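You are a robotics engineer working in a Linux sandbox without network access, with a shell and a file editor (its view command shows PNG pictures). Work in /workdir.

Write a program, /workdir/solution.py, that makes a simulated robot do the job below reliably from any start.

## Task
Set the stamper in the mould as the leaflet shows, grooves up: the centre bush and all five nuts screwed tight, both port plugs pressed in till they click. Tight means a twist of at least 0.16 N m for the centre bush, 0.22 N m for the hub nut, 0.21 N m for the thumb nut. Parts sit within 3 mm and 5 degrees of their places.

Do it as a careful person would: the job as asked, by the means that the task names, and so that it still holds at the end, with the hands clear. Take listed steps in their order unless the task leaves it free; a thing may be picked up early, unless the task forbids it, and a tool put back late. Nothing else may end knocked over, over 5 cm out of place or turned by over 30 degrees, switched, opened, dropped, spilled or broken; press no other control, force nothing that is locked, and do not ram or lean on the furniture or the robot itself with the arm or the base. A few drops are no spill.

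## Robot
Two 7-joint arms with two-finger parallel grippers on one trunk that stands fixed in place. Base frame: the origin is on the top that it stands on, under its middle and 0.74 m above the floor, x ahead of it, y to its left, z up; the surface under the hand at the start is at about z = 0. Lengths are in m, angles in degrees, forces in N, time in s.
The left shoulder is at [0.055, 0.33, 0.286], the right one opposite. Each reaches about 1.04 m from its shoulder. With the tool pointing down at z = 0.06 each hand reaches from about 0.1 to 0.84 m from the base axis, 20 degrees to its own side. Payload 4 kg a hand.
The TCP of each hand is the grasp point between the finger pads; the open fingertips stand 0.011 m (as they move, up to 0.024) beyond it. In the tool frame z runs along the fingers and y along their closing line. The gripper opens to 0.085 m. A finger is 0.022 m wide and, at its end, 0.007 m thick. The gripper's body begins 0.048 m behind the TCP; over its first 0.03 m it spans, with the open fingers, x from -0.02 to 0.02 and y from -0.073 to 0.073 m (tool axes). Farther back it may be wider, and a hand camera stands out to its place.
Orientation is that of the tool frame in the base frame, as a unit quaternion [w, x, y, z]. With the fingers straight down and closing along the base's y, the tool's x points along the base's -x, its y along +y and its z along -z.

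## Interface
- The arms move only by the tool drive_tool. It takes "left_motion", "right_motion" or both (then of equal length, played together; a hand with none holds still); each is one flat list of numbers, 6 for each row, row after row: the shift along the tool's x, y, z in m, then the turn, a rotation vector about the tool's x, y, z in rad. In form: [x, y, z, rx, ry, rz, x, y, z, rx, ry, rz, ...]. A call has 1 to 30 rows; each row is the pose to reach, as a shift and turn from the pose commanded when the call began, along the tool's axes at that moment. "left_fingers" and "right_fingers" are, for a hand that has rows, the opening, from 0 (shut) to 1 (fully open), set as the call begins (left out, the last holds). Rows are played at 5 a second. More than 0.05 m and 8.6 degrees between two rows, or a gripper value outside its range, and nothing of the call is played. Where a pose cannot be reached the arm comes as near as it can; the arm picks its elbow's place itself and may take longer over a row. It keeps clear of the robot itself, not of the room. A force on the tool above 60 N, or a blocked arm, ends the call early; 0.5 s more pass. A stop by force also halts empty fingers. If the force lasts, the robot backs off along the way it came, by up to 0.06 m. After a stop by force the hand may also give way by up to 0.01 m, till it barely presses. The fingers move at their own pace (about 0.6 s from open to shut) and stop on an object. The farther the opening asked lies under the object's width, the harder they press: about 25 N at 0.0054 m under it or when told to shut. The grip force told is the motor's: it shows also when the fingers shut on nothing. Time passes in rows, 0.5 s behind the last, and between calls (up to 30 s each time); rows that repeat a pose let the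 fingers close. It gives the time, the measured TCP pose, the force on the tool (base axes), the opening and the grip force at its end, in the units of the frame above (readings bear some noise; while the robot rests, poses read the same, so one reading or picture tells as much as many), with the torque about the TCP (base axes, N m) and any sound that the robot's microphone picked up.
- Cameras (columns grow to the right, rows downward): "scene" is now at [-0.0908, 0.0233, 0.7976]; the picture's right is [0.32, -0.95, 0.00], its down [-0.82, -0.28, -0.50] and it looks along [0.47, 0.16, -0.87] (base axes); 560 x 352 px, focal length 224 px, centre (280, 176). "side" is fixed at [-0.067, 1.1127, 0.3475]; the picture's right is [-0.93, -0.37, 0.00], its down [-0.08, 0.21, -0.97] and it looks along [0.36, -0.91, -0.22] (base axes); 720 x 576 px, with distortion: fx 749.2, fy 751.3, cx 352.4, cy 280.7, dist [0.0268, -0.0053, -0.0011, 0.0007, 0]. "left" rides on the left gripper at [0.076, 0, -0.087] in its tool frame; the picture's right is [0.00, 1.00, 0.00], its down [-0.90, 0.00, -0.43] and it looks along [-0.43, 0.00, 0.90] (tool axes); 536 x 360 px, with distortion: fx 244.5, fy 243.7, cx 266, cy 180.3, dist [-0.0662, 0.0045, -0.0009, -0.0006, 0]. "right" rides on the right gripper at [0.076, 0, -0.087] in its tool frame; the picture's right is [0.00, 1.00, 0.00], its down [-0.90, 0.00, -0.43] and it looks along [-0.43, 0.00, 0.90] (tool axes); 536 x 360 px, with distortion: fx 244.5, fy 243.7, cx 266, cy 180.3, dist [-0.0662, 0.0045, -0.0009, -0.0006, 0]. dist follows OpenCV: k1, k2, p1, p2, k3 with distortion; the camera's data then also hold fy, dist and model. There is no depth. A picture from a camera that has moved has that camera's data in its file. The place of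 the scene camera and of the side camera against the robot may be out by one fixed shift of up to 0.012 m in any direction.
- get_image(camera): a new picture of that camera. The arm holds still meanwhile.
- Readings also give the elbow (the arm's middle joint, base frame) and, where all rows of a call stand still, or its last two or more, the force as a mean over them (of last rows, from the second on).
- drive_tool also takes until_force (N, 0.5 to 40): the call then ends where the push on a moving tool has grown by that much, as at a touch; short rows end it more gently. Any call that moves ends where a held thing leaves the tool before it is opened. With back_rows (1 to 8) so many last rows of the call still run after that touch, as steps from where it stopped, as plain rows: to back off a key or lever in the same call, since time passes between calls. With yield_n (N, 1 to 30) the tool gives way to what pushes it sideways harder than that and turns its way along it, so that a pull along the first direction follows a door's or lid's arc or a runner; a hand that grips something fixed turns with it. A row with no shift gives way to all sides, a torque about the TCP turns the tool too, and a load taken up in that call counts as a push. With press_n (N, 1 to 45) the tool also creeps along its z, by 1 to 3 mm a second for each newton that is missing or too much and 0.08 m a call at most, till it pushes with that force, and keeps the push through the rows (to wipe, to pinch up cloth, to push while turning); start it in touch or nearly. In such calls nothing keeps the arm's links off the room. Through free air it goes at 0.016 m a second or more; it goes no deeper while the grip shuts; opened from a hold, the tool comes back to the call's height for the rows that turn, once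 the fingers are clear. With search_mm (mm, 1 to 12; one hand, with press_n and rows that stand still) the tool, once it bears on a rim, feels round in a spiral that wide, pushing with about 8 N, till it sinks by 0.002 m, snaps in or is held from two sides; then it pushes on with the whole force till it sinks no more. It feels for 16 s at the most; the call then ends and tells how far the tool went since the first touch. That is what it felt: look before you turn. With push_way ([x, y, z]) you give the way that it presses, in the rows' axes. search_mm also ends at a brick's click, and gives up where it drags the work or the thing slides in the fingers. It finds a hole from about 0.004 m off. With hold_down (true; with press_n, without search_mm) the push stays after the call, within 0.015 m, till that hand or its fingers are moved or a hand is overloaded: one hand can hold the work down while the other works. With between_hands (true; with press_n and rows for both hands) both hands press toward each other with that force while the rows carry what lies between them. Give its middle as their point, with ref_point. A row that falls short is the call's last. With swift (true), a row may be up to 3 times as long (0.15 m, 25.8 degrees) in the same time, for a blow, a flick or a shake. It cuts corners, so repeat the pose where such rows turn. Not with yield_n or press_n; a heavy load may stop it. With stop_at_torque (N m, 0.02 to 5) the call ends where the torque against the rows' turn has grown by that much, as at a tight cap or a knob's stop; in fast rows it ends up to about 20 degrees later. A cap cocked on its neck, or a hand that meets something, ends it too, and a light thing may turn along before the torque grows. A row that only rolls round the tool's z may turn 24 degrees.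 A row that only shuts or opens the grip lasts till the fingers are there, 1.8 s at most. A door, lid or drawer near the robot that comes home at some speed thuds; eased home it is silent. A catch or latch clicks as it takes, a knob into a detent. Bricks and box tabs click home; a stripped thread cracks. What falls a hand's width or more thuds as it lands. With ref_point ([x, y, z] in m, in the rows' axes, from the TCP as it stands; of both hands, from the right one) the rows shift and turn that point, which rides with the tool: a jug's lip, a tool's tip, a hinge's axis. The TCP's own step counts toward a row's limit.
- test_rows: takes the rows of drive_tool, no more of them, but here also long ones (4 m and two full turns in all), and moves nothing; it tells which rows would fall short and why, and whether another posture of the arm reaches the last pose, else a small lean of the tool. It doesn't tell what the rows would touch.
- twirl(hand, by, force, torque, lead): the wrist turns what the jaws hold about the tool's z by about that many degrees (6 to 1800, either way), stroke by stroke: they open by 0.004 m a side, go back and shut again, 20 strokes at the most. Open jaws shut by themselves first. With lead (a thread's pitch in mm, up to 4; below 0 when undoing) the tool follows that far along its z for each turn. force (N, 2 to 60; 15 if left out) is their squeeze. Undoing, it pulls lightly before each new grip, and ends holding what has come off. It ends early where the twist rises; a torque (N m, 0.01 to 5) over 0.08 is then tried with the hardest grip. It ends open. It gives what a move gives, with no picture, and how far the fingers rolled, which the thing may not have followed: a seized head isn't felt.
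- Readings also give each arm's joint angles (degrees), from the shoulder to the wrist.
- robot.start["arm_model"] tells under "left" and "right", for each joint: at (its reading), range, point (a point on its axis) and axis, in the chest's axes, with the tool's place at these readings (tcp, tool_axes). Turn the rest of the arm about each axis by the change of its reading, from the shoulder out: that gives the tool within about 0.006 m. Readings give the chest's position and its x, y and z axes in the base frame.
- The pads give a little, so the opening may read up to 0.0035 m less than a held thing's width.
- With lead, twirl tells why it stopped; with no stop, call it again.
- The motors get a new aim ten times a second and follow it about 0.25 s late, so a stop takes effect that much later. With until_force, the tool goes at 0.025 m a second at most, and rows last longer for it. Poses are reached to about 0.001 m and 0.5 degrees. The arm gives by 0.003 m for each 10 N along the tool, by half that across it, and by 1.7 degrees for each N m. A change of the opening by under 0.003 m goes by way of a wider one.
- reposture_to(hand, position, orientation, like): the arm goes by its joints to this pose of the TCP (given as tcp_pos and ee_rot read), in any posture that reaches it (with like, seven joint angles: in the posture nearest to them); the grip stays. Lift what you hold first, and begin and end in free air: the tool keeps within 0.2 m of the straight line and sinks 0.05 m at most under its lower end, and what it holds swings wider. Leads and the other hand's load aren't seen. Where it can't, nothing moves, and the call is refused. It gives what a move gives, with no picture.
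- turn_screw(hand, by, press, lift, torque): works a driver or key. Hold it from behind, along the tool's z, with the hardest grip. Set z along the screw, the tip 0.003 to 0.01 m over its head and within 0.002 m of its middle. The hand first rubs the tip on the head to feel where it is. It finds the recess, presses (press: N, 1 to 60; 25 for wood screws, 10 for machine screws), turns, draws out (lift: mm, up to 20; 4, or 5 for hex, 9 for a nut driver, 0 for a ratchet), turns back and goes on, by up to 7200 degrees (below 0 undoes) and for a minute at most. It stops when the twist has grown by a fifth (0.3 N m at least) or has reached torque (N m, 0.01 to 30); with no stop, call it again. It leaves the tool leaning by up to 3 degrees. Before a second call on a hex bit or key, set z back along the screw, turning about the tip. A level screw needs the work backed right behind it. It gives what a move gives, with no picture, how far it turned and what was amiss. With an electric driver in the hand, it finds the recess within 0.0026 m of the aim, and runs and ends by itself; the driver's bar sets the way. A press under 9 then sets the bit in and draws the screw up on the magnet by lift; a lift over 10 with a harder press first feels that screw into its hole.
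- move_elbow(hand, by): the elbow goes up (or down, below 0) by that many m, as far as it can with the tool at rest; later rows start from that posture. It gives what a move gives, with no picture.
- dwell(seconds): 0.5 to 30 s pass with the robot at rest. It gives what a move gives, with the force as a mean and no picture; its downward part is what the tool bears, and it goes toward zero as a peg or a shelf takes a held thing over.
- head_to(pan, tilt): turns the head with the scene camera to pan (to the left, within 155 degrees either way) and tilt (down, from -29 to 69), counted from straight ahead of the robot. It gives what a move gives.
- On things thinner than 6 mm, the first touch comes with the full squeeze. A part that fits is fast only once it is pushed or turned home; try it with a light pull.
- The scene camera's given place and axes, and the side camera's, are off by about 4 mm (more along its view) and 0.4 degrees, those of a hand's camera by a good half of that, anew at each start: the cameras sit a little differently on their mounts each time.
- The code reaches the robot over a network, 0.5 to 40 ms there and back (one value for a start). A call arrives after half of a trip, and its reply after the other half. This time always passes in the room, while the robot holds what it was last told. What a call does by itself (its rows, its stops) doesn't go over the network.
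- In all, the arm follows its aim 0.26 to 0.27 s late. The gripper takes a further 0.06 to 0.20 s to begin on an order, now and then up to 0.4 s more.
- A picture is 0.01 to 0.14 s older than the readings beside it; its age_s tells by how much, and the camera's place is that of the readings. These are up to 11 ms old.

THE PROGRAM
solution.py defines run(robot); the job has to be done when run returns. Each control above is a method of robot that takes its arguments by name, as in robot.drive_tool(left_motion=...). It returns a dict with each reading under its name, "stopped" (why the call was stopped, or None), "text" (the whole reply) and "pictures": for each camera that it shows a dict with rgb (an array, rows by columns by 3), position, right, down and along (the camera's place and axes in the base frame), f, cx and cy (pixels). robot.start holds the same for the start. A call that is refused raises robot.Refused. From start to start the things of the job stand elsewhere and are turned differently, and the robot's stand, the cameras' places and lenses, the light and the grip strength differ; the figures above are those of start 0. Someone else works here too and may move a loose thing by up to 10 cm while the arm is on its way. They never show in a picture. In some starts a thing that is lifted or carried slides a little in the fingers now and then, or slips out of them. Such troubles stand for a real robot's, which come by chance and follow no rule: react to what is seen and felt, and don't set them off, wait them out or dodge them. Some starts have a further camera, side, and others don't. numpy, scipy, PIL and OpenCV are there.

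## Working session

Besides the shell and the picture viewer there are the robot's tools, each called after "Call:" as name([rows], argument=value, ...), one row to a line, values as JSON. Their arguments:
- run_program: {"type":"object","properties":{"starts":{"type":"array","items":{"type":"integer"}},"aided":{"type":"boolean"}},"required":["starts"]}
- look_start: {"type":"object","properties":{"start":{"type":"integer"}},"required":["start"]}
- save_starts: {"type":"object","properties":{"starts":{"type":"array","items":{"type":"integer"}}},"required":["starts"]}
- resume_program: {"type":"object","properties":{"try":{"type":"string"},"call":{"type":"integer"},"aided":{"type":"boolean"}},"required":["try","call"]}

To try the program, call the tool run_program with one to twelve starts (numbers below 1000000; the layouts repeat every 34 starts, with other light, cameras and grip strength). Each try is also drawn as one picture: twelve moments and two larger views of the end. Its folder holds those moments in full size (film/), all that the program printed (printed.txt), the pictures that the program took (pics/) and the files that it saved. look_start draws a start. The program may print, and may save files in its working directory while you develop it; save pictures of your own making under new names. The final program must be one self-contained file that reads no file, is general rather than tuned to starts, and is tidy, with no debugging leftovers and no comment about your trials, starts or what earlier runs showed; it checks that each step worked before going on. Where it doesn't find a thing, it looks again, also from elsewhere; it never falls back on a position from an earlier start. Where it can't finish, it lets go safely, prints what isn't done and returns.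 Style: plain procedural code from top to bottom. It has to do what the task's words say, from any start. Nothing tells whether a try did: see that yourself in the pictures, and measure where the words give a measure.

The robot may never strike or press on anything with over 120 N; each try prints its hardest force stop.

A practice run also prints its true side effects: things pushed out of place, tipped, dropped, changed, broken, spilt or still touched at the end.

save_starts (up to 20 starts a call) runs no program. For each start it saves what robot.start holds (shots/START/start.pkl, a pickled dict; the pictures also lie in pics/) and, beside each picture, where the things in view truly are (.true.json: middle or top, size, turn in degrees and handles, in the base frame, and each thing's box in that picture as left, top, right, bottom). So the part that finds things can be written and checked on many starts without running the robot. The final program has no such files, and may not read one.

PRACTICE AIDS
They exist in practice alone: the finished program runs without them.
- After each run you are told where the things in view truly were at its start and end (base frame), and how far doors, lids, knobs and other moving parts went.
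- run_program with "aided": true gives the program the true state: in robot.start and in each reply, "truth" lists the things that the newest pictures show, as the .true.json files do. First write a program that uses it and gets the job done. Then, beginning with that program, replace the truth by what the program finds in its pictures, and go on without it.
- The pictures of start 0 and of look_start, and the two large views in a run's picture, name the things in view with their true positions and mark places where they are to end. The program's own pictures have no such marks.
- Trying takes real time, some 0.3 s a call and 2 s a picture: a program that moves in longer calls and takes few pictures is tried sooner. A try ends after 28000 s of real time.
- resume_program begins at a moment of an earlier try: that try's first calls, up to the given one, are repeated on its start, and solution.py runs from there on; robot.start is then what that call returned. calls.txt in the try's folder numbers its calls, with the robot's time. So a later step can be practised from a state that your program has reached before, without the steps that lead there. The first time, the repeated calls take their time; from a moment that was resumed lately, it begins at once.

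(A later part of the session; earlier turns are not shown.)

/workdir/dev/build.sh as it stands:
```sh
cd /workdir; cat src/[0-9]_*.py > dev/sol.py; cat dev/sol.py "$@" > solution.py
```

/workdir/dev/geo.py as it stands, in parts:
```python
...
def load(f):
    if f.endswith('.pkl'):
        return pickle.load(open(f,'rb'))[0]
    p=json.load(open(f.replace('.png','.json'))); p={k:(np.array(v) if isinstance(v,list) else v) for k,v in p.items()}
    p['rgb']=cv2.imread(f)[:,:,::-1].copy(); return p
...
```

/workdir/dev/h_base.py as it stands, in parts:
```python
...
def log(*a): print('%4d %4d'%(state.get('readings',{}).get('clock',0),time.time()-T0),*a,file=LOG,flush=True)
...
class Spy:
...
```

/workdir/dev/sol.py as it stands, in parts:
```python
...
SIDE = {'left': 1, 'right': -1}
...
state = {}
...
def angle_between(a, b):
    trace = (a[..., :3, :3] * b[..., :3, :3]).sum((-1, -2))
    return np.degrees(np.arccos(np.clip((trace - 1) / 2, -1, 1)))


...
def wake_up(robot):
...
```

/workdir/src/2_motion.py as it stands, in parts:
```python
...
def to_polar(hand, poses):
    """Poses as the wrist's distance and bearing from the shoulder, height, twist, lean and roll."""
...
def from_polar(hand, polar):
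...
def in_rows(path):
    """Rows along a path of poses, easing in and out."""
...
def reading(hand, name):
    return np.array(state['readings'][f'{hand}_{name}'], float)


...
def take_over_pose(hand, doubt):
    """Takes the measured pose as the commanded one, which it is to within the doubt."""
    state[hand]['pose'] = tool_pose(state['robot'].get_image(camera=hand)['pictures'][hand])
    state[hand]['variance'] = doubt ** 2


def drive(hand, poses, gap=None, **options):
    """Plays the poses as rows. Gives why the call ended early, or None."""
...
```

```bash
cd /workdir; cat src/5_handling.py src/6_job.py; cat dev/h_base.py dev/x2.py
```

```text
# ---------------------------------------------------------------------------------------------
# Choosing how to take a part
# ---------------------------------------------------------------------------------------------

def open_gap(kind):
    return (PARTS[kind]['width'] + 11) * MM


def grip_on(kind, lean, lying):
    """The tool's pose in the part's frame, the fingers at this angle to the part's axis.

    Where the part lies on the bench before or after, the pads reach no deeper than its flank.
    """
    low, high = np.multiply(PARTS[kind]['zone'], MM)
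    frame = np.eye(4)
    if abs(lean) > 90:
        frame, lean = shift(z=height_of(kind)) @ turn('y', 180), wrap(lean + 180)
        low, high = max(0.003, height_of(kind) - high), height_of(kind) - low
    along, across = cos(lean) + 1e-6, abs(sin(lean)) + 1e-6
    depth = 0.012
    if lying:
        depth = min(depth, (radius_of(kind) - 0.0015 - PAD_HALF_WIDTH * along) / across)
    below = min(depth / along, PAD_HALF_WIDTH / across)
    above = min((PAD_LENGTH - depth) / along, PAD_HALF_WIDTH / across)
    z = max((low + high + below - above) / 2, low + depth * along + PAD_HALF_WIDTH * across)
    return frame @ shift(z=z) @ attitude(0, lean) @ shift(z=depth - fingertip(PARTS[kind]['width'] * MM))


def is_lying(pose):
    return 20 < tilt_of(pose) < 160


def like_poses(kind, pose):
    """The same pose of a part, spun about its axis in the ways that leave it looking the same."""
    if kind == 'ring':
        return pose @ turn('z', np.arange(0, 360, 90))
    bearing = angle_of(pose[1, 2], pose[0, 2])
    spins = np.array([0, 180]) if is_lying(pose) else np.arange(0, 360, 10) - bearing
    return shift(*pose[:3, 3]) @ turn('z', bearing) @ turn('y', tilt_of(pose)) @ turn('z', spins)


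def plans(part, goals):
    """Ways to bring the part to one of the goals, best first: (hand, tool at the pick, tool at the goal)."""
    kind = part['kind']
    lying = is_lying(part['pose']) or is_lying(goals[0])
    if kind == 'ring':
        grips = [(abs(lean), shift(x=0.097) @ turn('z', side) @ grip_on(kind, lean, False))
                 for side in (90, -90) for lean in (0, 12, -12, 24, -24)]
    elif lying:
        grips = [(0, grip_on(kind, side * lean, True)) for side in (1, -1) for lean in range(20, 161, 5)]
    else:
        grips = [(abs(lean), grip_on(kind, lean + 180 * (tilt_of(part['pose']) > 90), False))
                 for lean in range(-40, 41, 8) if abs(lean) < 30 or kind != 'stamper']
    starts = like_poses(kind, part['pose'])
    maps = relief([0.002, 0.006, 0.012], without=part)
    gaps = [PARTS[kind]['width'] * MM, open_gap(kind)]
    options = []
    for hand in HANDS:
        for lean, grip in grips:
            picks, places = starts @ grip, goals @ grip
            pick_cost = strain(hand, picks, gaps, maps) + effort(hand, picks)
            if np.isinf(pick_cost).all():
                continue
            place_cost = strain(hand, places, gaps, maps)
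            for i in np.flatnonzero(np.isfinite(pick_cost)):
                total = pick_cost[i] + place_cost + effort(hand, places, picks[i])
                total += lean / 8 + 1.5 * state[hand]['parked']
                options += [(total[j], hand, picks[i], places[j]) for j in np.argsort(total)[:12:3]]
    options = [option for option in options if option[0] < 60]
    for _ in range(25):
        if not options:
            return
        options.sort(key=lambda option: option[0])
        _, hand, pick, place = options.pop(0)
        yield hand, pick, place
        options = [(cost + (h == hand) * (0.2 + 1.2 * (angle_between(a, pick) < 20) + 0.6 * (angle_between(b, place) < 20)),
                    h, a, b) for cost, h, a, b in options]


def reach_for(part, goals):
    """Brings a hand over the part, ready to take it to a goal. Gives the hand and its pose for the pick."""
    kind = part['kind']
    for hand, pick, place in plans(part, goals):
        part['in hand'] = inverse(pick) @ part['pose']
        carries = routes(hand, above(pick, 0.04), above(place, 0.05), PARTS[kind]['width'] * MM, part)
        top = placed(part['pose'], np.vstack(pieces(kind)))[:, 2].max()
        hover = above(pick, top + 0.05 - pick[2, 3])
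        if carries and travel(hand, hover, open_gap(kind), then=([pick], carries[0], [place])):
            return hand, pick
    return None, None


def stopovers(part, goals):
    """Sets of resting poses on free spots of the mat from which the part can be brought to the goals."""
    kind = part['kind']
    spots = spots_near(state['mould']['pose'][:3, 3], 0.7, 0.02)
    spots = spots[height_at(relief([radius_of(kind) + height_of(kind) / 2 + 0.03], without=part)[0], spots) == 0]
    spans = np.array([length(spots[:, :2] - state[hand]['shoulder'][:2]) for hand in HANDS])
    cost = abs(spans - 0.45).max(0) + 0.3 * length(spots - part['pose'][:3, 3])
    stands = tilt_of(part['pose']) < 135 and PARTS[kind]['profile'][0][0] > 8
    for _ in range(6):
        spot = spots[np.argmin(cost)]
        cost += length(spots - spot) < 0.12
        rests = shift(*spot) @ (resting_poses(kind)[:1] if stands else resting_poses(kind)[2::2])
        rests = [rest for rest in rests if next(plans(dict(part, pose=rest), goals), None)]
        if rests:
            yield np.concatenate([like_poses(kind, rest) for rest in rests])


# ---------------------------------------------------------------------------------------------
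# Taking, carrying and putting
# ---------------------------------------------------------------------------------------------

def measure_grip(hand, spread):
    """Sees how the part lies in the fingers now. It can slide between the pads and tip about their line."""
    part, view = state[hand]['load'], snap(hand)
    pose, score = match([view], model_of(part), view['tool'] @ part['in hand'], spread, view['tool'] @ shift(z=0.012))
    if score > 0.7 * least_match(part['kind']):
        part['in hand'] = inverse(view['tool']) @ pose


def held_pose(hand):
    tool = state[hand]['pose'].copy()
    tool[:3, 3] = position_of(hand)
    return tool @ state[hand]['load']['in hand']


def let_go(hand):
    """Opens the fingers and rises clear. A part that had slipped from them is somewhere below."""
    part = state[hand]['load']
    pose, was_held = held_pose(hand), holds(hand)
    part.update({'pose': pose if was_held else None, 'last seen': pose[:3, 3], 'sure': False})
    state[hand]['load'] = None
    set_fingers(hand, open_gap(part['kind']))
    rise(hand, max(0.02, placed(pose, np.vstack(pieces(part['kind'])))[:, 2].max() + 0.05 - position_of(hand)[2]))


def pick_up(hand, part, pick):
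    """From right over it: sees that the part is still there, grips it and lifts it. Gives whether it is held."""
    kind = part['kind']
    if kind == 'pin' and part.get('tray'):
        tray, score = match([snap(hand)], model_of(part['tray']), part['tray']['pose'], (2, 2, 0, 0, 0, 1))
        pose = tray @ part['slot']
    else:
        pose, score = match([snap(hand)], model_of(part), part['pose'], (3, 3, 0, 0, 0, 2))
    part['sure'] = False
    if score < least_match(kind) or length(pose[:3, 3] - part['pose'][:3, 3]) > 0.008:
        return False
    if kind == 'ring' or is_lying(pose):
        pick = pose @ inverse(part['in hand'])
    else:
        pick = shift(*pose[:3, 3] - part['pose'][:3, 3]) @ pick
    if lower(hand, pick, until_force=8) and position_of(hand)[2] > pick[2, 3] + 0.003:
        rise(hand, 0.05)
        return False
    x, _, z = placed(inverse(pick), position_of(hand))[0]
    part['in hand'] = shift(-x, 0, -z) @ part['in hand']
    state[hand]['load'] = part
    set_fingers(hand, 0)
    if holds(hand):
        rise(hand, 0.03, until_force=20)
        part.update(pose=None, tray=None)
    if not holds(hand):
        let_go(hand)
        return False
    measure_grip(hand, (1.5, 0.5, 1, 2, 2, 1) if kind == 'ring' else (1.5, 0, 0.5, 0, 2, 0))
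    return True


def carry_over(hand, goals, height):
    """Holds the part squarely that high over one of the goals. Gives the tool's pose for the goal, or None."""
    part = state[hand]['load']
    kind = part['kind']
    maps, gaps = relief([0.002, 0.006, 0.012]), [PARTS[kind]['width'] * MM, open_gap(kind)]
    for _ in range(4):
        _, place = go_to_best([hand], goals @ inverse(part['in hand']), 0, gaps, maps, height + 0.1 * radius_of(kind))
        if place is None:
            return None
        goal = place @ part['in hand']
        measure_grip(hand, (1.5, 0.5, 2, 2, 6, 1) if kind == 'ring' else (1, 0, 2, 0, 6, 0))
        righted = goal @ inverse(part['in hand'])
        if angle_between(righted, place) < 4:
            return righted
    return None


def put(hand, goals, depth):
    """Sets the held part down at one of the goals, that far below a rim, and lets go. Gives whether it went in."""
    for _ in range(4):
        place = carry_over(hand, goals, depth + 0.012)
        if place is None:
            break
        goal = goals[np.argmin(angle_between(goals, place @ state[hand]['load']['in hand']))]
        if lower(hand, above(place, depth + 0.005)):
            continue
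        stop = lower(hand, above(place, -0.003), 0.003, until_force=6)
        if stop and holds(hand) and depth and held_pose(hand)[2, 3] - goal[2, 3] > min(0.003, 0.4 * depth):
            stop = drive(hand, [state[hand]['pose']] * 2, press_n=10, search_mm=3,
                         push_way=(-state[hand]['pose'][2, :3]).tolist())
        short = held_pose(hand)[2, 3] - goal[2, 3]
        if holds(hand) and short < max(0.6 * depth, 0.003 * (not depth or 'sank' in str(stop))):
            let_go(hand)
            return True
        if not holds(hand):
            break
        rise(hand, 0.012 + depth - short, until_force=20)
    return False


def set_aside(hand, goals):
    """Lays a part that will not go in on a free spot, to be gripped afresh."""
    part = state[hand]['load']
    for rests in stopovers(dict(part, pose=held_pose(hand)), goals):
        if not holds(hand) or put(hand, rests, 0):
            break
    if holds(hand):
        raise RuntimeError(f'there is nowhere to put the {part["kind"]}')


def move(part, goals, depth):
    """One go at bringing a part to a goal, or else nearer to it. Gives the hand that has let it go there, or None."""
    hand, pick = reach_for(part, goals)
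    direct = hand is not None
    for rests in () if direct else stopovers(part, goals):
        hand, pick = reach_for(part, rests)
        if hand:
            break
    if hand is None:
        raise RuntimeError(f'no hand can get at the {part["kind"]}')
    if not pick_up(hand, part, pick):
        return None
    if put(hand, goals, depth) if direct else put(hand, rests, 0):
        return hand if direct else None
    if holds(hand):
        set_aside(hand, goals)
    if state[hand]['load']:
        let_go(hand)
    return None


# ---------------------------------------------------------------------------------------------
# Screwing and pressing
# ---------------------------------------------------------------------------------------------

def come_over(part, tips, gap, over):
    """Brings a hand upright over a part. Gives it, and its pose with the fingertips at the point `tips`."""
    poses = shift(*tips) @ attitude(np.arange(0, 360, 15)) @ shift(z=-fingertip(gap))
    twists = np.array([to_polar(hand, poses)[:, 3] for hand in HANDS])
    gaps = [open_gap(part['kind']), gap] if gap else [0]
    hand, pose = go_to_best(HANDS, poses, abs(twists) / 40, gaps, relief([0.002], without=part), over)
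    if hand is None:
        raise RuntimeError(f'no hand can get over the {part["kind"]}')
    return hand, pose


def screw_tight(part, home):
    """Turns a part down its thread till it takes a twist well over the one asked. Gives the hand, or None."""
    spec = PARTS[part['kind']]
    lead, twist = spec['thread']
    tips = placed(home, [0, 0, (spec['zone'][0] + (6 if part['kind'] == 'bush' else 3.5)) * MM])[0]
    hand, pose = come_over(part, tips, spec['width'] * MM, 0.035)
    stop = lower(hand, pose, until_force=8)
    for _ in range(7):
        if stop:
            break
        reply = state['robot'].twirl(hand=hand, by=900, force=15, torque=round(1.6 * twist, 3), lead=lead)
        state['readings'], stop = reply, reply['stopped']
        take_over_pose(hand, 0.001)
        set_fingers(hand, open_gap(part['kind']))
        glide(hand, shift(*pose[:3, 3]) @ attitude(yaw_of(state[hand]['pose'])), 0.002)
    rise(hand, 0.04)
    unwind(hand)
    return hand if 'rose to the torque' in str(stop) else None


def press_home(part, home, force):
    """Presses on a part's top with the shut fingertips. Gives whether it is then as low as it should be."""
    top = placed(home, [0, 0, height_of(part['kind'])])[0]
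    hand, pose = come_over(part, top, 0, 0.03)
    set_fingers(hand, 0)
    lower(hand, above(pose, 0.016))
    touched = lower(hand, above(pose, -0.006), 0.002, until_force=4)
    if touched:
        drive(hand, [state[hand]['pose']] * 8, press_n=force)
    height = position_of(hand)[2] - pose[2, 3]
    rise(hand, 0.04)
    return bool(touched) and abs(height) < 0.002


# ---------------------------------------------------------------------------------------------
# The job
# ---------------------------------------------------------------------------------------------

def wake_up(robot):
    state.clear()
    state.update(robot=robot, readings=robot.start, mould=dict(kind='mould', pose=None), clicks=0)
    state['things'] = [state['mould']]
    for hand in HANDS:
        shoulder = np.array(robot.start['arm_model'][hand]['point'][0]) * [1, 1, 0] + robot.start['chest position']
        state[hand] = {'shoulder': shoulder, 'camera error': np.eye(4), 'gap': FULL_GAP, 'load': None, 'parked': False}
        take_over_pose(hand, 0.001)
        state[hand]['bias'] = reading(hand, 'tcp_pos') - state[hand]['pose'][:3, 3]
    for hand in sorted(HANDS, key=lambda hand: -SIDE[hand] * state[hand]['pose'][1, 3]):
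        park(hand)


def is_at(part, seat, play):
    """Whether the part is known to stand in the seat, or up to `play` higher."""
    if not part['sure']:
        return False
    off = inverse(seat) @ part['pose']
    x, y, z = middle_of(dict(part, pose=off)) - [0, 0, height_of(part['kind']) / 2]
    turned = part['kind'] == 'ring' and abs((yaw_of(off) + 45) % 90 - 45) > 2
    lean = 1.5 if radius_of(part['kind']) > 0.05 else 8
    return np.hypot(x, y) < 0.003 and -0.003 < z < play + 0.0025 and tilt_of(off) < lean and not turned


def glance(hand, part, seat):
    """Sees from where the hand is whether the part stands about in the seat."""
    pose, score = match([snap(hand)], model_of(part), seat, (1, 1, 3, 1.5, 1.5, 0.5))
    part.update(pose=pose, sure=score > least_match(part['kind']))


def install(part, place):
    """Does one step of the leaflet, from wherever the part is and wherever it may get to."""
    kind = part['kind']
    rim, rest, home = state['mould']['pose'] @ shift(*np.multiply(place, MM), np.multiply(PARTS[kind]['levels'], MM))
    play, clicks = rest[2, 3] - home[2, 3], state['clicks']
    for _ in range(10):
        if not (part['sure'] and part['pose'] is not None or seek(part)):
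            raise RuntimeError(f'the {kind} is nowhere to be seen')
        if not is_at(part, home, play):
            hand = move(part, like_poses(kind, rest), rim[2, 3] - rest[2, 3])
            if hand is None:
                continue
            if kind != 'pin':
                glance(hand, part, rest)
                part['sure'] = is_at(part, home, play)
                if not part['sure']:
                    continue
        part.update(pose=rest, sure=False)
        if 'thread' in PARTS[kind]:
            hand = screw_tight(part, home)
            if hand is None:
                continue
            glance(hand, part, home)
            if not (is_at(part, home, 0) or examine(part, home) and is_at(part, home, 0)):
                continue
        elif kind == 'pin' and not press_home(part, home, 4):
            continue
        elif 'plug' in kind and not (press_home(part, home, 25) and state['clicks'] > clicks):
            continue
        part.update(pose=home, done=True)
        return
    raise RuntimeError(f'the {kind} does not go home')


def next_part(kind):
    """One of the parts of that kind that are not yet in the mould."""
    return next(part for part in state['things'] if part['kind'] == kind and not part.get('done'))


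def run(robot):
    to_do = list(STEPS)
    try:
        wake_up(robot)
        survey(find_mould())
        while to_do:
            kind, place = to_do[0]
            install(next_part(kind), place)
            to_do.pop(0)
    except (RuntimeError, robot.Refused) as trouble:
        print(f'Stopped: {trouble}.')
    for hand in HANDS:
        if not state[hand]['parked']:
            park(hand)
    print('Not done: ' + ', '.join(kind for kind, _ in to_do) + '.' if to_do else 'The stamper is set.')

# ---- dev harness ----
import time, pickle, traceback
np.set_printoptions(precision=1,suppress=True,linewidth=200)
LOG=open('log.txt','w'); T0=time.time(); DEV={'n':0,'truth':None,'t':{}}
def log(*a): print('%4d %4d'%(state.get('readings',{}).get('clock',0),time.time()-T0),*a,file=LOG,flush=True)
def short(s):
    for a,b in (("the force on the tool changed by as much as was asked; the commanded pose now lies on the row's line, as far along as the tool got",'TOUCH'),('; the commanded pose is now the measured one',' =M'),('it sank and bears again, or is held from two sides','SANK'),('hand out of reach, approached as far as the arm can','OOR'),('tool went since the first touch','went'),('the twist at the wrist rose to the torque asked for','TORQUE')): s=s.replace(a,b)
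    return s
def extra(r): return short(' | '.join(l for l in r['text'].split('\n') if l and not l.startswith(('left_','right_','chest','head pan','clock','left joints','right joints','stops so','truth'))))
class Spy:
    def __init__(s,r): s._r=r; s.start=r.start; s.Refused=r.Refused; DEV['truth']=r.start.get('truth')
    def __getattr__(s,n):
        def f(**k):
            t=time.time()
            if t-T0>DEV.get('limit',400): raise TimeoutError('dev limit')
            try: r=getattr(s._r,n)(**k)
            except s.Refused as e: log('REFUSED',n,e); raise
            DEV['n']+=1; d=DEV['t'].setdefault(n,[0,0]); d[0]+=1; d[1]+=time.time()-t
            if n=='get_image': DEV['truth']=r.get('truth')
            elif n=='test_rows':
                if any('fall short' in x for x in r): log('   test:',[str(v)[:130] for x,v in r.items() if 'fall short' in x])
            elif extra(r): log('   ! #%d'%DEV['n'],extra(r)[:330])
            return r
        return f
def brief(h): return f"p={position_of(h)*1000} F={reading(h,'wrist_force')} M={np.round(reading(h,'moment')*100)} gap={reading(h,'finger_gap')*1000:.1f} g={reading(h,'grip_force')}"
def pstr(P): return 'None' if P is None else f"{P[:3,3]*1000} tilt {tilt_of(P):.1f} yaw {yaw_of(P):.1f}"
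NAMES={'bush':'centre bush','stamper':'nickel stamper','hub nut':'hub nut','pin':'centre pin','sleeve':'spacer sleeve','ring':'clamp ring','thumb nut':'thumb nut','pillar':'guide pillar','red plug':'red port plug','blue plug':'blue port plug'}
def true_near(kind,p):
    T=[t for t in DEV['truth'] or [] if t['name']==NAMES.get(kind)]
    return min(T,key=lambda t:length(np.array(t['centre'])-p)) if T else None
def tstr(kind,p):
    t=true_near(kind,p); return 'no truth' if t is None else f"T={np.array(t['centre'])*1000} yaw {t['yaw']} tilt {t['tilt']}"
_snap=snap
def snap(hand):
    v=_snap(hand); p={k:x for k,x in v['picture'].items() if k!='rgb'}
    pickle.dump(dict(hand=hand,picture=p,png=cv2.imencode('.png',v['picture']['rgb'][...,::-1])[1],err=state[hand]['camera error'],gap=float(reading(hand,'finger_gap')),truth=DEV['truth'],tag=DEV.get('tag'),things=[dict(t) for t in state['things']],load=state[hand]['load'],by=[f.name for f in traceback.extract_stack()[-6:-1]]),open('v%04d.pkl'%DEV['n'],'wb'))
    return v
# full job with logging
def terr(k,P):
    if P is None: return 'None'
    if k not in NAMES: return pstr(P)
    c=middle_of(dict(kind=k,pose=P)); t=true_near(k,c)
    return f"c={c*1000} tilt {tilt_of(P):.0f}"+('' if t is None else f"/{t['tilt']} err={(c-t['centre'])*1000}")
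import sys
_match=match
def match(views,model,pose,spread,frame=None):
    P,sc=_match(views,model,pose,spread,frame); by=sys._getframe(1).f_code.co_name
    if by in('pick_up','measure_grip','glance','examine'):
        o=''
        if by=='measure_grip':
            a,b=inverse(frame)@pose,inverse(frame)@P; o=f"d={(middle_of(dict(kind=model[0],pose=b))-middle_of(dict(kind=model[0],pose=a)))*1000} {angle_between(a,b):.1f}deg"
        log(f"  {by} #{DEV['n']} {sc:.2f}",terr(model[0],P),o)
    return P,sc
def spy(name,before=None,after=None):
    f=globals()[name]
    def g(*a,**k):
        if before: log(name,before(*a,**k))
        r=f(*a,**k)
        if after: log(' '+name,'->',after(r,*a,**k))
        return r
    globals()[name]=g
spy('find_mould',None,lambda r:pstr(state['mould']['pose']))
spy('scan',None,lambda r,s,d,v:f'{len(v)} views')
spy('sweep_part',None,lambda r,v,p,c,rad:f"{p['kind']} #{DEV['n']} "+(terr(p['kind'],r[0][0])+' '+' '.join('%.2f/%.0f/%.0f'%(f,tilt_of(P),length(P[:2,3]-r[0][0][:2,3])*1000) for P,f in r[:5]) if r else 'nothing'))
spy('find_trays',None,lambda r,v:[pstr(t['pose']) for t in state['things'] if t['kind'] in TRAY_SLOTS])
spy('examine',None,lambda r,p,g:f"{r} {terr(p['kind'],p['pose'])}")
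spy('seek',lambda p:p['kind'],lambda r,p:r)
spy('reach_for',None,lambda r,p,g:f"{r[0]} {to_polar(*r)[1:]}" if r[0] else None)
spy('pick_up',None,lambda r,h,p,k:f"{r} {brief(h)}")
spy('let_go',lambda h:f"foot={held_pose(h)[2,3]*1000:.1f} {brief(h)}")
spy('put',None,lambda r,*a:r)
spy('screw_tight',None,lambda r,*a:r)
spy('press_home',None,lambda r,*a:f"{r} clicks {state['clicks']}")
_rise=rise
def rise(hand,by,**k):
    if sys._getframe(1).f_code.co_name in('put','press_home'): log('  before rise',brief(hand))
    return _rise(hand,by,**k)
_install=install
def install(part,place):
    DEV['tag']=part['kind']; log('=====',part['kind'],place)
    if DEV.get('quick') and part['kind']=='thumb nut' and place!=STUDS[0]: PARTS['thumb nut'].pop('thread',None); PARTS['thumb nut']['levels']=(83,79,79)
    try: _install(part,place)
    except RuntimeError as e:
        log('FAILED',e); part['done']=True
        if 'arm cannot' in str(e): raise
        if any(state[h]['load'] for h in HANDS): raise

exp=run
def run(robot):
    try: exp(Spy(robot))
    except Exception: log(traceback.format_exc())
    log({k:(v[0],round(v[1])) for k,v in DEV['t'].items()})
```

```bash
cd /workdir; dev/L 018_start9 'TORQUE' 22 200; echo ------; dev/L 018_start20 '===== pin' 25 200
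```

```text
 215 401 ! #94 fingers rolled: 180.0 | strokes: 3 | stopped: TORQUE
 246 405 screw_tight -> left
 246 406 glance #100 0.85 c=[356.9 230.4 58.7] tilt 1/0 err=[-2.1 0.4 3.7] 
 248 407 test: ['(row 4: joint 6, 7 at its end ; short by 0.0 m and 6.0 degrees; another posture of the arm reach']
 248 408 test: ['(row 4: joint 6, 7 at its end ; short by 0.0 m and 6.0 degrees; another posture of the arm reaches ']
 279 444 FAILED the left arm cannot be moved out of the way
 279 445 ! #201 left OOR: row 1
 279 445 test: ['(row 2: joint 6, 7 at its end ; short by 0.031 m and 5.0 degrees; another posture of th']
 292 462 Traceback (most recent call last):
 File "solution.py", line 1609, in run
 try: exp(Spy(robot))
 ~~~^^^^^^^^^^^^
 File "solution.py", line 1517, in run
 park(hand)
 ~~~~^^^^^^
 File "solution.py", line 577, in park
 raise RuntimeError(f'the {hand} arm cannot be moved out of the way')
RuntimeError: the left arm cannot be moved out of the way

 292 462 {'get_image': (52, 32), 'test_rows': (92, 32), 'drive_tool': (68, 79), 'move_elbow': (26, 14), 'twirl': (2, 82)}
------
 418 550 ===== pin (0, 0)
 418 552 ! #151 left OOR: row 1
 421 552 test: ['(row 3: joint 6, 7 at its end ; short by 0.056 m and 4.0 degrees; another postur']
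 425 568 reach_for -> left [40.3 0.1 119.7 8. -0. ]
 425 569 pick_up #196 1.08 [244.6 575.2 0. ] tilt 0.0 yaw 104.7 
 431 574 measure_grip #200 0.61 c=[273. 562.1 71.3] tilt 1/0 err=[-2. 0.1 0.3] d=[1.4 0. 0.1] 1.0deg
 431 574 pick_up -> True p=[275.3 561.3 109.4] F=[0.1 0.6 -0.4] M=[4. -2. 0.] gap=7.1 g=30.8
 431 575 ! #201 left OOR: row 1
 432 575 test: ['(row 4: joint 6, 7 at its end ; short by 0.037 m and 10.0 degrees; another posture of the arm re']
 440 585 measure_grip #222 0.60 c=[358.2 232.6 136. ] tilt 6/1 err=[-1.8 3.6 1. ] d=[2.5 -0. -1. ] 6.3deg
 440 586 ! #223 left OOR: row 1
 442 586 test: ['(row 2: joint 6, 7 at its end ; short by 0.0 m and 10.0 degrees; another posture of the arm reac']
 448 593 measure_grip #244 0.47 c=[358.6 228.2 135.5] tilt 5/5 err=[-0.4 1.2 2.5] d=[-2.4 0. -1.2] 4.6deg
 448 594 ! #245 left OOR: row 1
 449 594 test: ['(row 2: joint 6, 7 at its end ; short by 0.004 m and 9.0 degrees; another posture of the arm reache']
 457 602 measure_grip #269 0.55 c=[358.7 233. 134.1] tilt 5/0 err=[-1.3 4. 1.1] d=[2.6 -0. 1.4] 5.3deg
 457 604 ! #270 left OOR: row 1
 458 604 test: ['(row 2: joint 6, 7 at its end ; short by 0.0 m and 10.0 degrees; another posture of the arm reac']
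 465 614 measure_grip #291 0.42 c=[358.9 227.4 136.6] tilt 6/6 err=[-0.1 0.4 1.6] d=[-3.4 -0. -1.5] 6.4deg
 465 614 put -> False
 465 621 put -> False
 465 625 put -> False
 465 629 put -> False
 465 635 put -> False
 465 639 put -> False
```

```bash
cd /workdir; grep -n twirl runs/018_start9/calls.txt | cut -c1-200; n=$(grep -n twirl runs/018_start9/calls.txt | tail -1 | cut -d: -f1); sed -n "$n,$((n+22))p" runs/018_start9/calls.txt | cut -c1-220; ls runs/018_start9 | grep -v '^v0' 
```

```text
90:90 213.0 s twirl
94:94 242.2 s twirl
94 242.2 s twirl
95 242.2 s get_image
96 243.0 s drive_tool
97 243.7 s drive_tool
98 245.0 s drive_tool
99 246.2 s drive_tool
100 246.2 s get_image
101 248.7 s move_elbow
102 248.7 s test_rows
103 248.7 s test_rows
104 248.7 s test_rows
105 248.7 s test_rows
106 248.7 s test_rows
107 248.7 s test_rows
108 248.7 s test_rows
109 248.7 s test_rows
110 248.7 s test_rows
111 248.7 s test_rows
112 248.7 s test_rows
113 248.7 s test_rows
114 248.8 s test_rows
115 250.9 s drive_tool
116 250.9 s get_image
calls.txt
film
film.png
log.txt
pics
printed.txt
solution.py
```

```bash
cd /workdir; python3 -c "
import pickle,numpy as np
s=pickle.load(open('shots/9/start.pkl','rb'))
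m=s['arm_model']['left']
for k,v in m.items(): print(k,np.round(v,3).tolist())
print(s.keys())
"; cat dev/off.py; grep -h -i 'reposture' runs/*/calls.txt | head -3; grep -c . runs/018_start20/calls.txt; grep -n 'move_elbow' runs/018_start20/calls.txt | head -12 | tr '\n' ' '
```

```text
at [-82.09, 23.49, 11.39, 81.64, -4.66, 75.33, -86.26]
range [[-175.0, 175.0], [-126.0, 126.0], [-175.0, 175.0], [2.0, 145.0], [-175.0, 175.0], [-117.0, 117.0], [-175.0, 175.0]]
point [[0.06, 0.33, -0.128], [0.055, 0.331, 0.0], [0.06, 0.415, 0.193], [0.078, 0.498, 0.385], [0.071, 0.7, 0.332], [0.064, 0.802, 0.305], [0.065, 0.802, 0.138]]
axis [[0.0, 0.0, -1.0], [-0.99, 0.138, 0.0], [0.055, 0.395, 0.917], [-0.996, -0.044, 0.079], [-0.063, 0.965, -0.253], [-0.998, -0.065, 0.0], [-0.0, 0.0, -1.0]]
import sys,pickle,glob,json,time; sys.path.insert(0,'/workdir/dev')
from sol import *
import sol, geo
np.set_printoptions(precision=2,suppress=True,linewidth=200)
def reset():
    state.clear(); state['mould']=dict(kind='mould',pose=None); state['things']=[state['mould']]
    for h in HANDS: state[h]={'shoulder':np.array([.06,.33*SIDE[h],.286]),'camera error':np.eye(4),'load':None}
    for h in HANDS: state[h]['pose']=from_polar(h,[.42,105*SIDE[h],.28,0,0,0])
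def draw(view,items,sc=2,crop=None,mask=True):
    im=view['picture']['rgb'][...,::-1].copy()
    if mask: im[cv2.morphologyEx(view['free'],cv2.MORPH_GRADIENT,np.ones((2,2)))>0]=(255,128,0)
    im=cv2.resize(im,None,fx=sc,fy=sc,interpolation=cv2.INTER_CUBIC)
    for i,(kind,pose) in enumerate(items):
        for u in project(view,placed(pose,outline(kind,eye_in(view,pose))[:,:3])): cv2.circle(im,tuple(int(v) for v in ((u+.5)*sc-.5)*16),16,[(0,255,0),(255,0,255),(0,255,255)][i%3],-1,cv2.LINE_AA,4)
    if crop is not None:
        c,r=crop; im=cv2.getRectSubPix(im,(int(2*r*sc),int(2*r*sc)),(float(c[0]*sc),float(c[1]*sc)))
    return im
def tile(ims,n,f='/tmp/m.png'):
    h=max(i.shape[0] for i in ims); w=max(i.shape[1] for i in ims); W=np.zeros((h*-(-len(ims)//n),w*n,3),np.uint8)
    for k,i in enumerate(ims): W[h*(k//n):h*(k//n)+i.shape[0],w*(k%n):w*(k%n)+i.shape[1]]=i
    cv2.imwrite(f,W)
reset()
def lv(f,things=True):
    d=pickle.load(open(f,'rb')); d['picture']['rgb']=cv2.imdecode(d['png'],1)[...,::-1].copy(); state[d['hand']]['camera error']=d['err']
    if things: state['things']=d['things']; state['mould']=d['things'][0]
    v=hand_view(d['hand'],d['picture'],d['gap']); v['d']=d; return v
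NAMES={'bush':'centre bush','stamper':'nickel stamper','hub nut':'hub nut','pin':'centre pin','sleeve':'spacer sleeve','ring':'clamp ring','thumb nut':'thumb nut','pillar':'guide pillar','red plug':'red port plug','blue plug':'blue port plug'}
def terr(T,k,P):
    c=middle_of(dict(kind=k,pose=P)); T=[t for t in T if t['name']==NAMES[k]]
    if not T: return f'{c*1000} tilt {tilt_of(P):.0f}'
    t=min(T,key=lambda t:length(t['centre']-c)); return f"{np.round((c-t['centre'])*1000,1)} tilt {tilt_of(P):.0f}/{t['tilt']}"
334
18:18 26.1 s move_elbow 28:28 49.3 s move_elbow 39:39 66.5 s move_elbow 104:104 268.4 s move_elbow 151:151 421.0 s move_elbow 201:201 432.5 s move_elbow 204:204 433.4 s move_elbow 207:207 434.3 s move_elbow 210:210 435.2 s move_elbow 213:213 436.1 s move_elbow 216:216 436.9 s move_elbow 219:219 437.9 s move_elbow Traceback (most recent call last):
  File "<string>", line 5, in <module>
    for k,v in m.items(): print(k,np.round(v,3).tolist())
                                  ~~~~~~~~^^^^^
    return _wrapfunc(a, 'round', decimals=decimals, out=out)
    return _wrapit(obj, method, *args, **kwds)
    result = getattr(arr, method)(*args, **kwds)
numpy._core._exceptions._UFuncOutputCastingError: Cannot cast ufunc 'multiply' output from dtype('float64') to dtype('bool') with casting rule 'same_kind'
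```

```bash
cd /workdir; python3 -c "
import pickle,numpy as np
s=pickle.load(open('shots/0/start.pkl','rb'))
for h in ('left','right'):
  m=s['arm_model'][h]
  for k,v in m.items(): print(h,k,v if k not in('at','point','axis','range','tcp','tool_axes') else np.round(v,3).tolist())
"
```

```text
left at [-85.95, 4.41, 4.32, 90.12, -0.33, 85.48, -89.71]
left range [[-175.0, 175.0], [-126.0, 126.0], [-175.0, 175.0], [2.0, 145.0], [-175.0, 175.0], [-117.0, 117.0], [-175.0, 175.0]]
left point [[0.06, 0.33, -0.128], [0.055, 0.33, 0.0], [0.049, 0.347, 0.21], [0.057, 0.363, 0.42], [0.062, 0.571, 0.403], [0.062, 0.676, 0.395], [0.062, 0.676, 0.227]]
left axis [[0.0, 0.0, -1.0], [-0.998, 0.071, 0.0], [0.005, 0.077, 0.997], [-1.0, -0.004, 0.006], [-0.005, 0.997, -0.079], [-1.0, -0.005, 0.0], [0.0, 0.0, -1.0]]
left slides [False, False, False, False, False, False, False]
left tcp [0.062, 0.676, 0.085]
left tool_axes [[-1.0, 0.0, 0.0], [0.0, 1.0, 0.0], [0.0, 0.0, -1.0]]
right at [48.43, 21.63, 1.36, 68.99, -0.5, 89.38, 132.85]
right range [[-175.0, 175.0], [-126.0, 126.0], [-175.0, 175.0], [2.0, 145.0], [-175.0, 175.0], [-117.0, 117.0], [-175.0, 175.0]]
right point [[0.06, -0.33, -0.128], [0.064, -0.334, 0.0], [0.12, -0.28, 0.196], [0.167, -0.217, 0.391], [0.304, -0.06, 0.389], [0.376, 0.018, 0.388], [0.376, 0.018, 0.22]]
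right axis [[0.0, 0.0, 1.0], [-0.748, 0.664, 0.0], [-0.245, -0.276, -0.93], [-0.733, 0.68, -0.009], [-0.68, -0.733, 0.011], [-0.733, 0.68, 0.0], [0.0, 0.0, 1.0]]
right slides [False, False, False, False, False, False, False]
right tcp [0.376, 0.018, 0.078]
right tool_axes [[-1.0, -0.0, 0.0], [-0.0, 1.0, 0.0], [0.0, 0.0, -1.0]]
```

```bash
cd /workdir
cat > dev/x3.py <<'E'
def J(h): return reading(h,'joint angles')
def like(h,P):
    d,b,z,t,l,r=to_polar(h,P); s=-SIDE[h]
    return [s*b,20,0,90,0,70,s*t]
def repost(h,P):
    t=state['readings']['clock']
    try: r=state['robot'].reposture_to(hand=h,position=(P[:3,3]+state[h]['bias']).tolist(),orientation=Rotation.from_matrix(P[:3,:3]).as_quat(scalar_first=True).tolist(),like=[float(x) for x in like(h,P)])
    except state['robot'].Refused as e: return
    state['readings']=r; take_over_pose(h,.001); Q=state[h]['pose']
    log('repost dt %.1f'%(r['clock']-t),J(h),'err',(Q[:3,3]-P[:3,3])*1000,'%.2f'%angle_between(P,Q))
def exp(robot):
    wake_up(robot); D=[]
    h='left'
    def go(pol,n=3):
        a=to_polar(h,state[h]['pose']); path=from_polar(h,a+(np.array(pol)-a)*np.linspace(0,1,61)[:,None]); rows=in_rows(path)
        for i in range(0,len(rows),n):
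            j0=J(h); P0=state[h]['pose']; s=drive(h,rows[i:i+n]); D.append((j0,P0,rows[i:i+n],J(h),s))
            if s: break
        log('go',pol,J(h))
    log(J(h))
    repost(h,from_polar(h,[.4,60,.25,0,0,0]))
    for p in ([.4,60,.25,120,0,0],[.4,60,.25,0,0,0],[.4,60,.25,-120,0,0],[.3,0,.25,-120,0,0],[.3,0,.25,0,0,0],[.3,0,.25,0,30,0],[.3,0,.25,100,30,0],[.3,0,.25,100,0,0],[.55,-50,.25,100,0,0],[.55,-50,.25,0,0,0],[.4,60,.25,0,0,0]): go(p)
    repost(h,state[h]['pose'])
    for p in ([.4,60,.25,120,0,0],[.4,60,.25,0,0,0],[.28,0,.2,0,0,0],[.28,0,.2,140,0,0]): go(p,30)
    repost(h,state[h]['pose'])
    repost(h,from_polar(h,[.5,-40,.2,-100,0,0]))
    repost(h,from_polar(h,[.4,80,.2,100,20,0]))
    pickle.dump((robot.start['arm_model'],D),open('D.pkl','wb'))
def run(robot):
    try: exp(Spy(robot))
    except Exception: log(traceback.format_exc())
    log({k:(v[0],round(v[1])) for k,v in DEV['t'].items()})
E
sh dev/build.sh dev/h_base.py dev/x3.py
```

```text
(no output)
```

Call:
run_program(starts=[9], aided=true)

```text
start 9: the program ran to its end; ended at 121 s after 76 calls; force stops 0; side effects: none; picture: runs/019_start9/film.png
truly, at the start (base frame, m): guide pillar middle [0.184, 0.636, 0.053], turned 97.0 degrees; guide pillar middle [0.191, 0.577, 0.053], turned 97.0 degrees; nickel stamper middle [0.375, 0.582, 0.051], turned 98.0 degrees; centre pin middle [0.199, 0.517, 0.042], turned 97.0 degrees; clamp ring middle [0.433, -0.091, 0.031], turned -97.0 degrees; spacer sleeve middle [0.14, 0.58, 0.042], turned 97.0 degrees; spacer sleeve middle [0.146, 0.531, 0.042], turned 97.0 degrees; spacer sleeve middle [0.153, 0.481, 0.042], turned 97.0 degrees; spacer sleeve middle [0.159, 0.431, 0.042], turned 97.0 degrees; centre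 bush middle [0.209, 0.448, 0.053], turned 97.0 degrees; hub nut middle [0.169, 0.043, 0.033], turned 108.0 degrees; thumb nut middle [0.104, 0.074, 0.034], turned 108.0 degrees; thumb nut middle [0.12, 0.026, 0.034], turned 108.0 degrees; thumb nut middle [0.135, -0.021, 0.034], turned 108.0 degrees; thumb nut middle [0.151, -0.069, 0.034], turned 108.0 degrees; red port plug middle [0.144, -0.18, 0.017], turned -92.0 degrees
truly, at the end (base frame, m): guide pillar middle [0.184, 0.636, 0.053], turned 97.0 degrees; guide pillar middle [0.191, 0.577, 0.053], turned 97.0 degrees; nickel stamper middle [0.375, 0.582, 0.051], turned 98.0 degrees; centre pin middle [0.199, 0.517, 0.042], turned 97.0 degrees; clamp ring middle [0.433, -0.091, 0.031], turned -97.0 degrees; spacer sleeve middle [0.14, 0.58, 0.042], turned 97.0 degrees; spacer sleeve middle [0.146, 0.531, 0.042], turned 97.0 degrees; spacer sleeve middle [0.153, 0.481, 0.042], turned 97.0 degrees; spacer sleeve middle [0.159, 0.431, 0.042], turned 97.0 degrees; centre bush middle [0.209, 0.448, 0.053], turned 97.0 degrees; hub nut middle [0.169, 0.043, 0.033], turned 108.0 degrees; thumb nut middle [0.104, 0.074, 0.034], turned 108.0 degrees; thumb nut middle [0.12, 0.026, 0.034], turned 108.0 degrees; thumb nut middle [0.135, -0.021, 0.034], turned 108.0 degrees; thumb nut middle [0.151, -0.069, 0.034], turned 108.0 degrees; red port plug middle [0.144, -0.18, 0.017], turned -92.0 degrees
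```

```bash
cd /workdir; dev/L 019_start9 . 40
```

```text
 11 6 [-102.1 18.6 -2.6 94.9 0.7 66.8 -0.8]
 14 8 repost dt 2.6 [-61.2 15.9 -1.6 98.8 0.8 65.3 -0.7] err [0.5 -0.1 0.3] 0.35
 20 11 go [0.4, 60, 0.25, 120, 0, 0] [-43.7 16.1 21.9 99.5 -7. 65.7 -112.1]
 27 14 go [0.4, 60, 0.25, 0, 0, 0] [-60.3 16. 0.5 98.7 -0.5 65.5 0.8]
 34 17 go [0.4, 60, 0.25, -120, 0, 0] [-76.8 17.4 -21.3 98.1 6.5 65.9 113.8]
 38 20 go [0.3, 0, 0.25, -120, 0, 0] [-45.6 5.8 -48.6 113.7 4.8 62.3 115. ]
 45 23 go [0.3, 0, 0.25, 0, 0, 0] [-33.2 4.3 -34.5 114. 2.6 62.1 -2.6]
 47 24 go [0.3, 0, 0.25, 0, 30, 0] [-32.4 8.6 -35.4 118.9 13.1 24.3 -12.1]
 53 26 go [0.3, 0, 0.25, 100, 30, 0] [-4.2 6. -3.9 120. 33.7 63.4 -117.6]
 55 28 go [0.3, 0, 0.25, 100, 0, 0] [-5.8 2.8 -5.8 115.1 0.3 61.7 -100. ]
 62 31 go [0.55, -50, 0.25, 100, 0, 0] [37.7 37.3 -24.1 66.9 15. 78.5 -110.3]
 67 33 go [0.55, -50, 0.25, 0, 0, 0] [27.8 42.3 -46.1 66.6 29.2 81.9 -19.7]
 78 38 go [0.4, 60, 0.25, 0, 0, 0] [-75.6 17.2 -19.9 98.6 5.9 65.3 -5.8]
 80 39 repost dt 2.4 [-61.1 16.2 -1. 98.4 0.3 65.9 0.2] err [-0.7 0.8 0.1] 0.44
 84 41 go [0.4, 60, 0.25, 120, 0, 0] [-42.7 15.6 22.4 100.1 -6.7 65. -112.8]
 88 43 go [0.4, 60, 0.25, 0, 0, 0] [-59. 15.5 1.7 99.3 -0.7 64.8 0.6]
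 91 44 go [0.28, 0, 0.2, 0, 0, 0] [-24.4 6.2 -26.7 123.2 4.1 51. -5.2]
 95 46 go [0.28, 0, 0.2, 140, 0, 0] [-10.6 5.3 -11.4 123.3 1.9 51.6 -142.3]
 96 47 repost dt 1.1 [-11.1 5.1 -11.3 123.6 1.2 51.3 -140.8] err [0.3 0.5 -0.2] 0.19
 109 53 repost dt 12.8 [37.9 31.1 -2.9 84.7 1.6 64.3 98.8] err [0.3 0.3 0.2] 0.15
 120 58 repost dt 11.1 [-72.4 20.8 10.3 106.2 19.3 57.8 -108.9] err [0.4 0.3 0.2] 0.09
 120 58 {'get_image': (7, 5), 'test_rows': (2, 0), 'drive_tool': (62, 42), 'reposture_to': (5, 12)}
```

```bash
cd /workdir; for s in 6 9 15 20; do echo == $s; dev/L 018_start$s '===== bush' 400 150 | grep -E 'measure_grip|let_go|glance|pick_up #|heard|SANK|TOUCH' | head -18; done
```

```text
== 6
 128 302 pick_up #108 0.94 c=[202.1 431.2 53.2] tilt 0/0 err=[-0.9 -0.8 0.2] 
 134 308 measure_grip #112 0.97 c=[201.3 429.2 82.8] tilt 0/0 err=[-1.7 -0.8 -0.2] d=[-0.5 0. 0.1] 0.1deg
 137 311 measure_grip #115 0.95 c=[359.2 228.1 99.4] tilt 0/1 err=[0.2 -0.9 1.4] d=[0.5 0. -1.4] 0.4deg
 138 315 ! #117 stopped in (left hand): TOUCH
 142 315 let_go foot=34.1 p=[361.5 228.5 92. ] F=[0.8 -0.2 -3.1] M=[-4. 1. -1.] gap=22.9 g=33.0
 144 317 glance #120 0.88 c=[358.6 230. 59.7] tilt 1/0 err=[-0.4 -0. -0.3] 
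 244 404 glance #134 0.84 c=[357.5 231.3 56.5] tilt 1/0 err=[-1.5 1.3 1.5] 
== 9
 131 300 pick_up #74 0.89 c=[209. 447.3 54.2] tilt 0/0 err=[-0. -0.7 1.2] 
 137 305 measure_grip #78 0.95 c=[208.5 447.3 85. ] tilt 1/0 err=[0.5 -0.7 1. ] d=[0.2 -0. 0. ] 1.0deg
 139 308 measure_grip #81 0.93 c=[360.2 228.1 100.4] tilt 0/1 err=[1.2 -0.9 2.4] d=[0.3 0. -0.8] 0.1deg
 141 311 ! #83 stopped in (left hand): TOUCH
 144 311 let_go foot=34.8 p=[359.4 228.7 92.8] F=[1.5 -2.3 -2.8] M=[-2. -6. 2.] gap=21.9 g=33.7
 147 315 glance #86 0.84 c=[359.4 229.4 59.7] tilt 1/0 err=[0.4 -0.6 -0.3] 
 246 406 glance #100 0.85 c=[356.9 230.4 58.7] tilt 1/0 err=[-2.1 0.4 3.7] 
== 15
 128 293 pick_up #73 0.89 c=[249.5 251.2 52.2] tilt 0/0 err=[-0.5 0.2 -0.8] 
 133 298 measure_grip #77 0.91 c=[250.1 250.8 82.8] tilt 1/0 err=[-0.9 0.8 -0.2] d=[-0.7 -0. -0. ] 0.3deg
 137 302 measure_grip #80 0.88 c=[357.8 -171.1 99.6] tilt 1/1 err=[-0.2 -0.1 -0.4] d=[0.2 0. -0.1] 0.4deg
 142 306 let_go foot=32.3 p=[358.3 -171.4 91.1] F=[-0.7 0.8 2.3] M=[2. -1. 0.] gap=22.7 g=22.5
 145 309 glance #85 0.82 c=[358.9 -170.2 60.2] tilt 1/0 err=[-0.1 -0.2 0.2] 
 243 394 glance #99 0.89 c=[357.6 -168. 58.1] tilt 0/0 err=[-1.4 2. 3.1] 
== 20
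 132 297 pick_up #75 0.91 c=[280. 505.9 53.1] tilt 0/0 err=[0. -0.1 0.1] 
 138 303 measure_grip #79 0.89 c=[279.6 506.5 82.6] tilt 0/0 err=[-0.4 0.5 -0.4] d=[-1.8 0. -0.1] 0.5deg
 141 306 measure_grip #82 0.88 c=[359. 229.8 97.8] tilt 1/0 err=[-0. -0.2 0.8] d=[0.5 0. 0.9] 0.6deg
 143 309 ! #84 stopped in (left hand): TOUCH
 163 328 let_go foot=33.7 p=[358.1 229.7 91.9] F=[-1.9 1.6 7.3] M=[-10. -5. 1.] gap=21.1 g=31.1
 166 330 glance #89 0.85 c=[358.4 229.3 61. ] tilt 1/0 err=[-0.6 -0.7 1. ] 
 265 422 glance #103 0.91 c=[357.2 231. 57.3] tilt 0/0 err=[-1.8 1. 2.3] 
 273 427 pick_up #107 1.02 c=[455.6 524.7 51.2] tilt 0/0 err=[-0.4 -0.3 0.2] 
 279 433 measure_grip #111 0.93 c=[454.5 524.8 81.6] tilt 0/0 err=[-0.5 0.8 0.6] d=[-0.2 -0. -0.2] 0.1deg
 282 436 measure_grip #114 0.92 c=[357.3 230.5 111.9] tilt 0/0 err=[-0.7 0.5 0.9] d=[-0. -0. -0.] 0.0deg
 284 439 ! #116 stopped in (left hand): TOUCH
 285 450 ! #117 the left went: [-0.0006, -0.0012, -0.0008] | stopped in (left hand): SANK =M
 293 451 let_go foot=58.1 p=[358.5 228.6 83.8] F=[0.6 1.3 1.3] M=[-1. 20. -4.] gap=34.8 g=29.1
 296 453 glance #121 0.81 c=[358.2 229.8 65.1] tilt 0/0 err=[-0.8 0.8 0.1] 
 299 456 pick_up #124 0.98 c=[170.9 -36.8 32.7] tilt 1/0 err=[-1.1 0.2 -0.3] 
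 305 462 measure_grip #128 0.90 c=[170.1 -36.7 62.8] tilt 1/0 err=[-0.9 0.3 -0.2] d=[-0.8 0. 0. ] 0.9deg
 308 465 measure_grip #131 0.82 c=[358.3 230.3 101.8] tilt 0/1 err=[-1.7 -0.7 -1.2] d=[-0.2 0. 0.3] 0.0deg
 309 469 ! #133 stopped in (left hand): TOUCH
```

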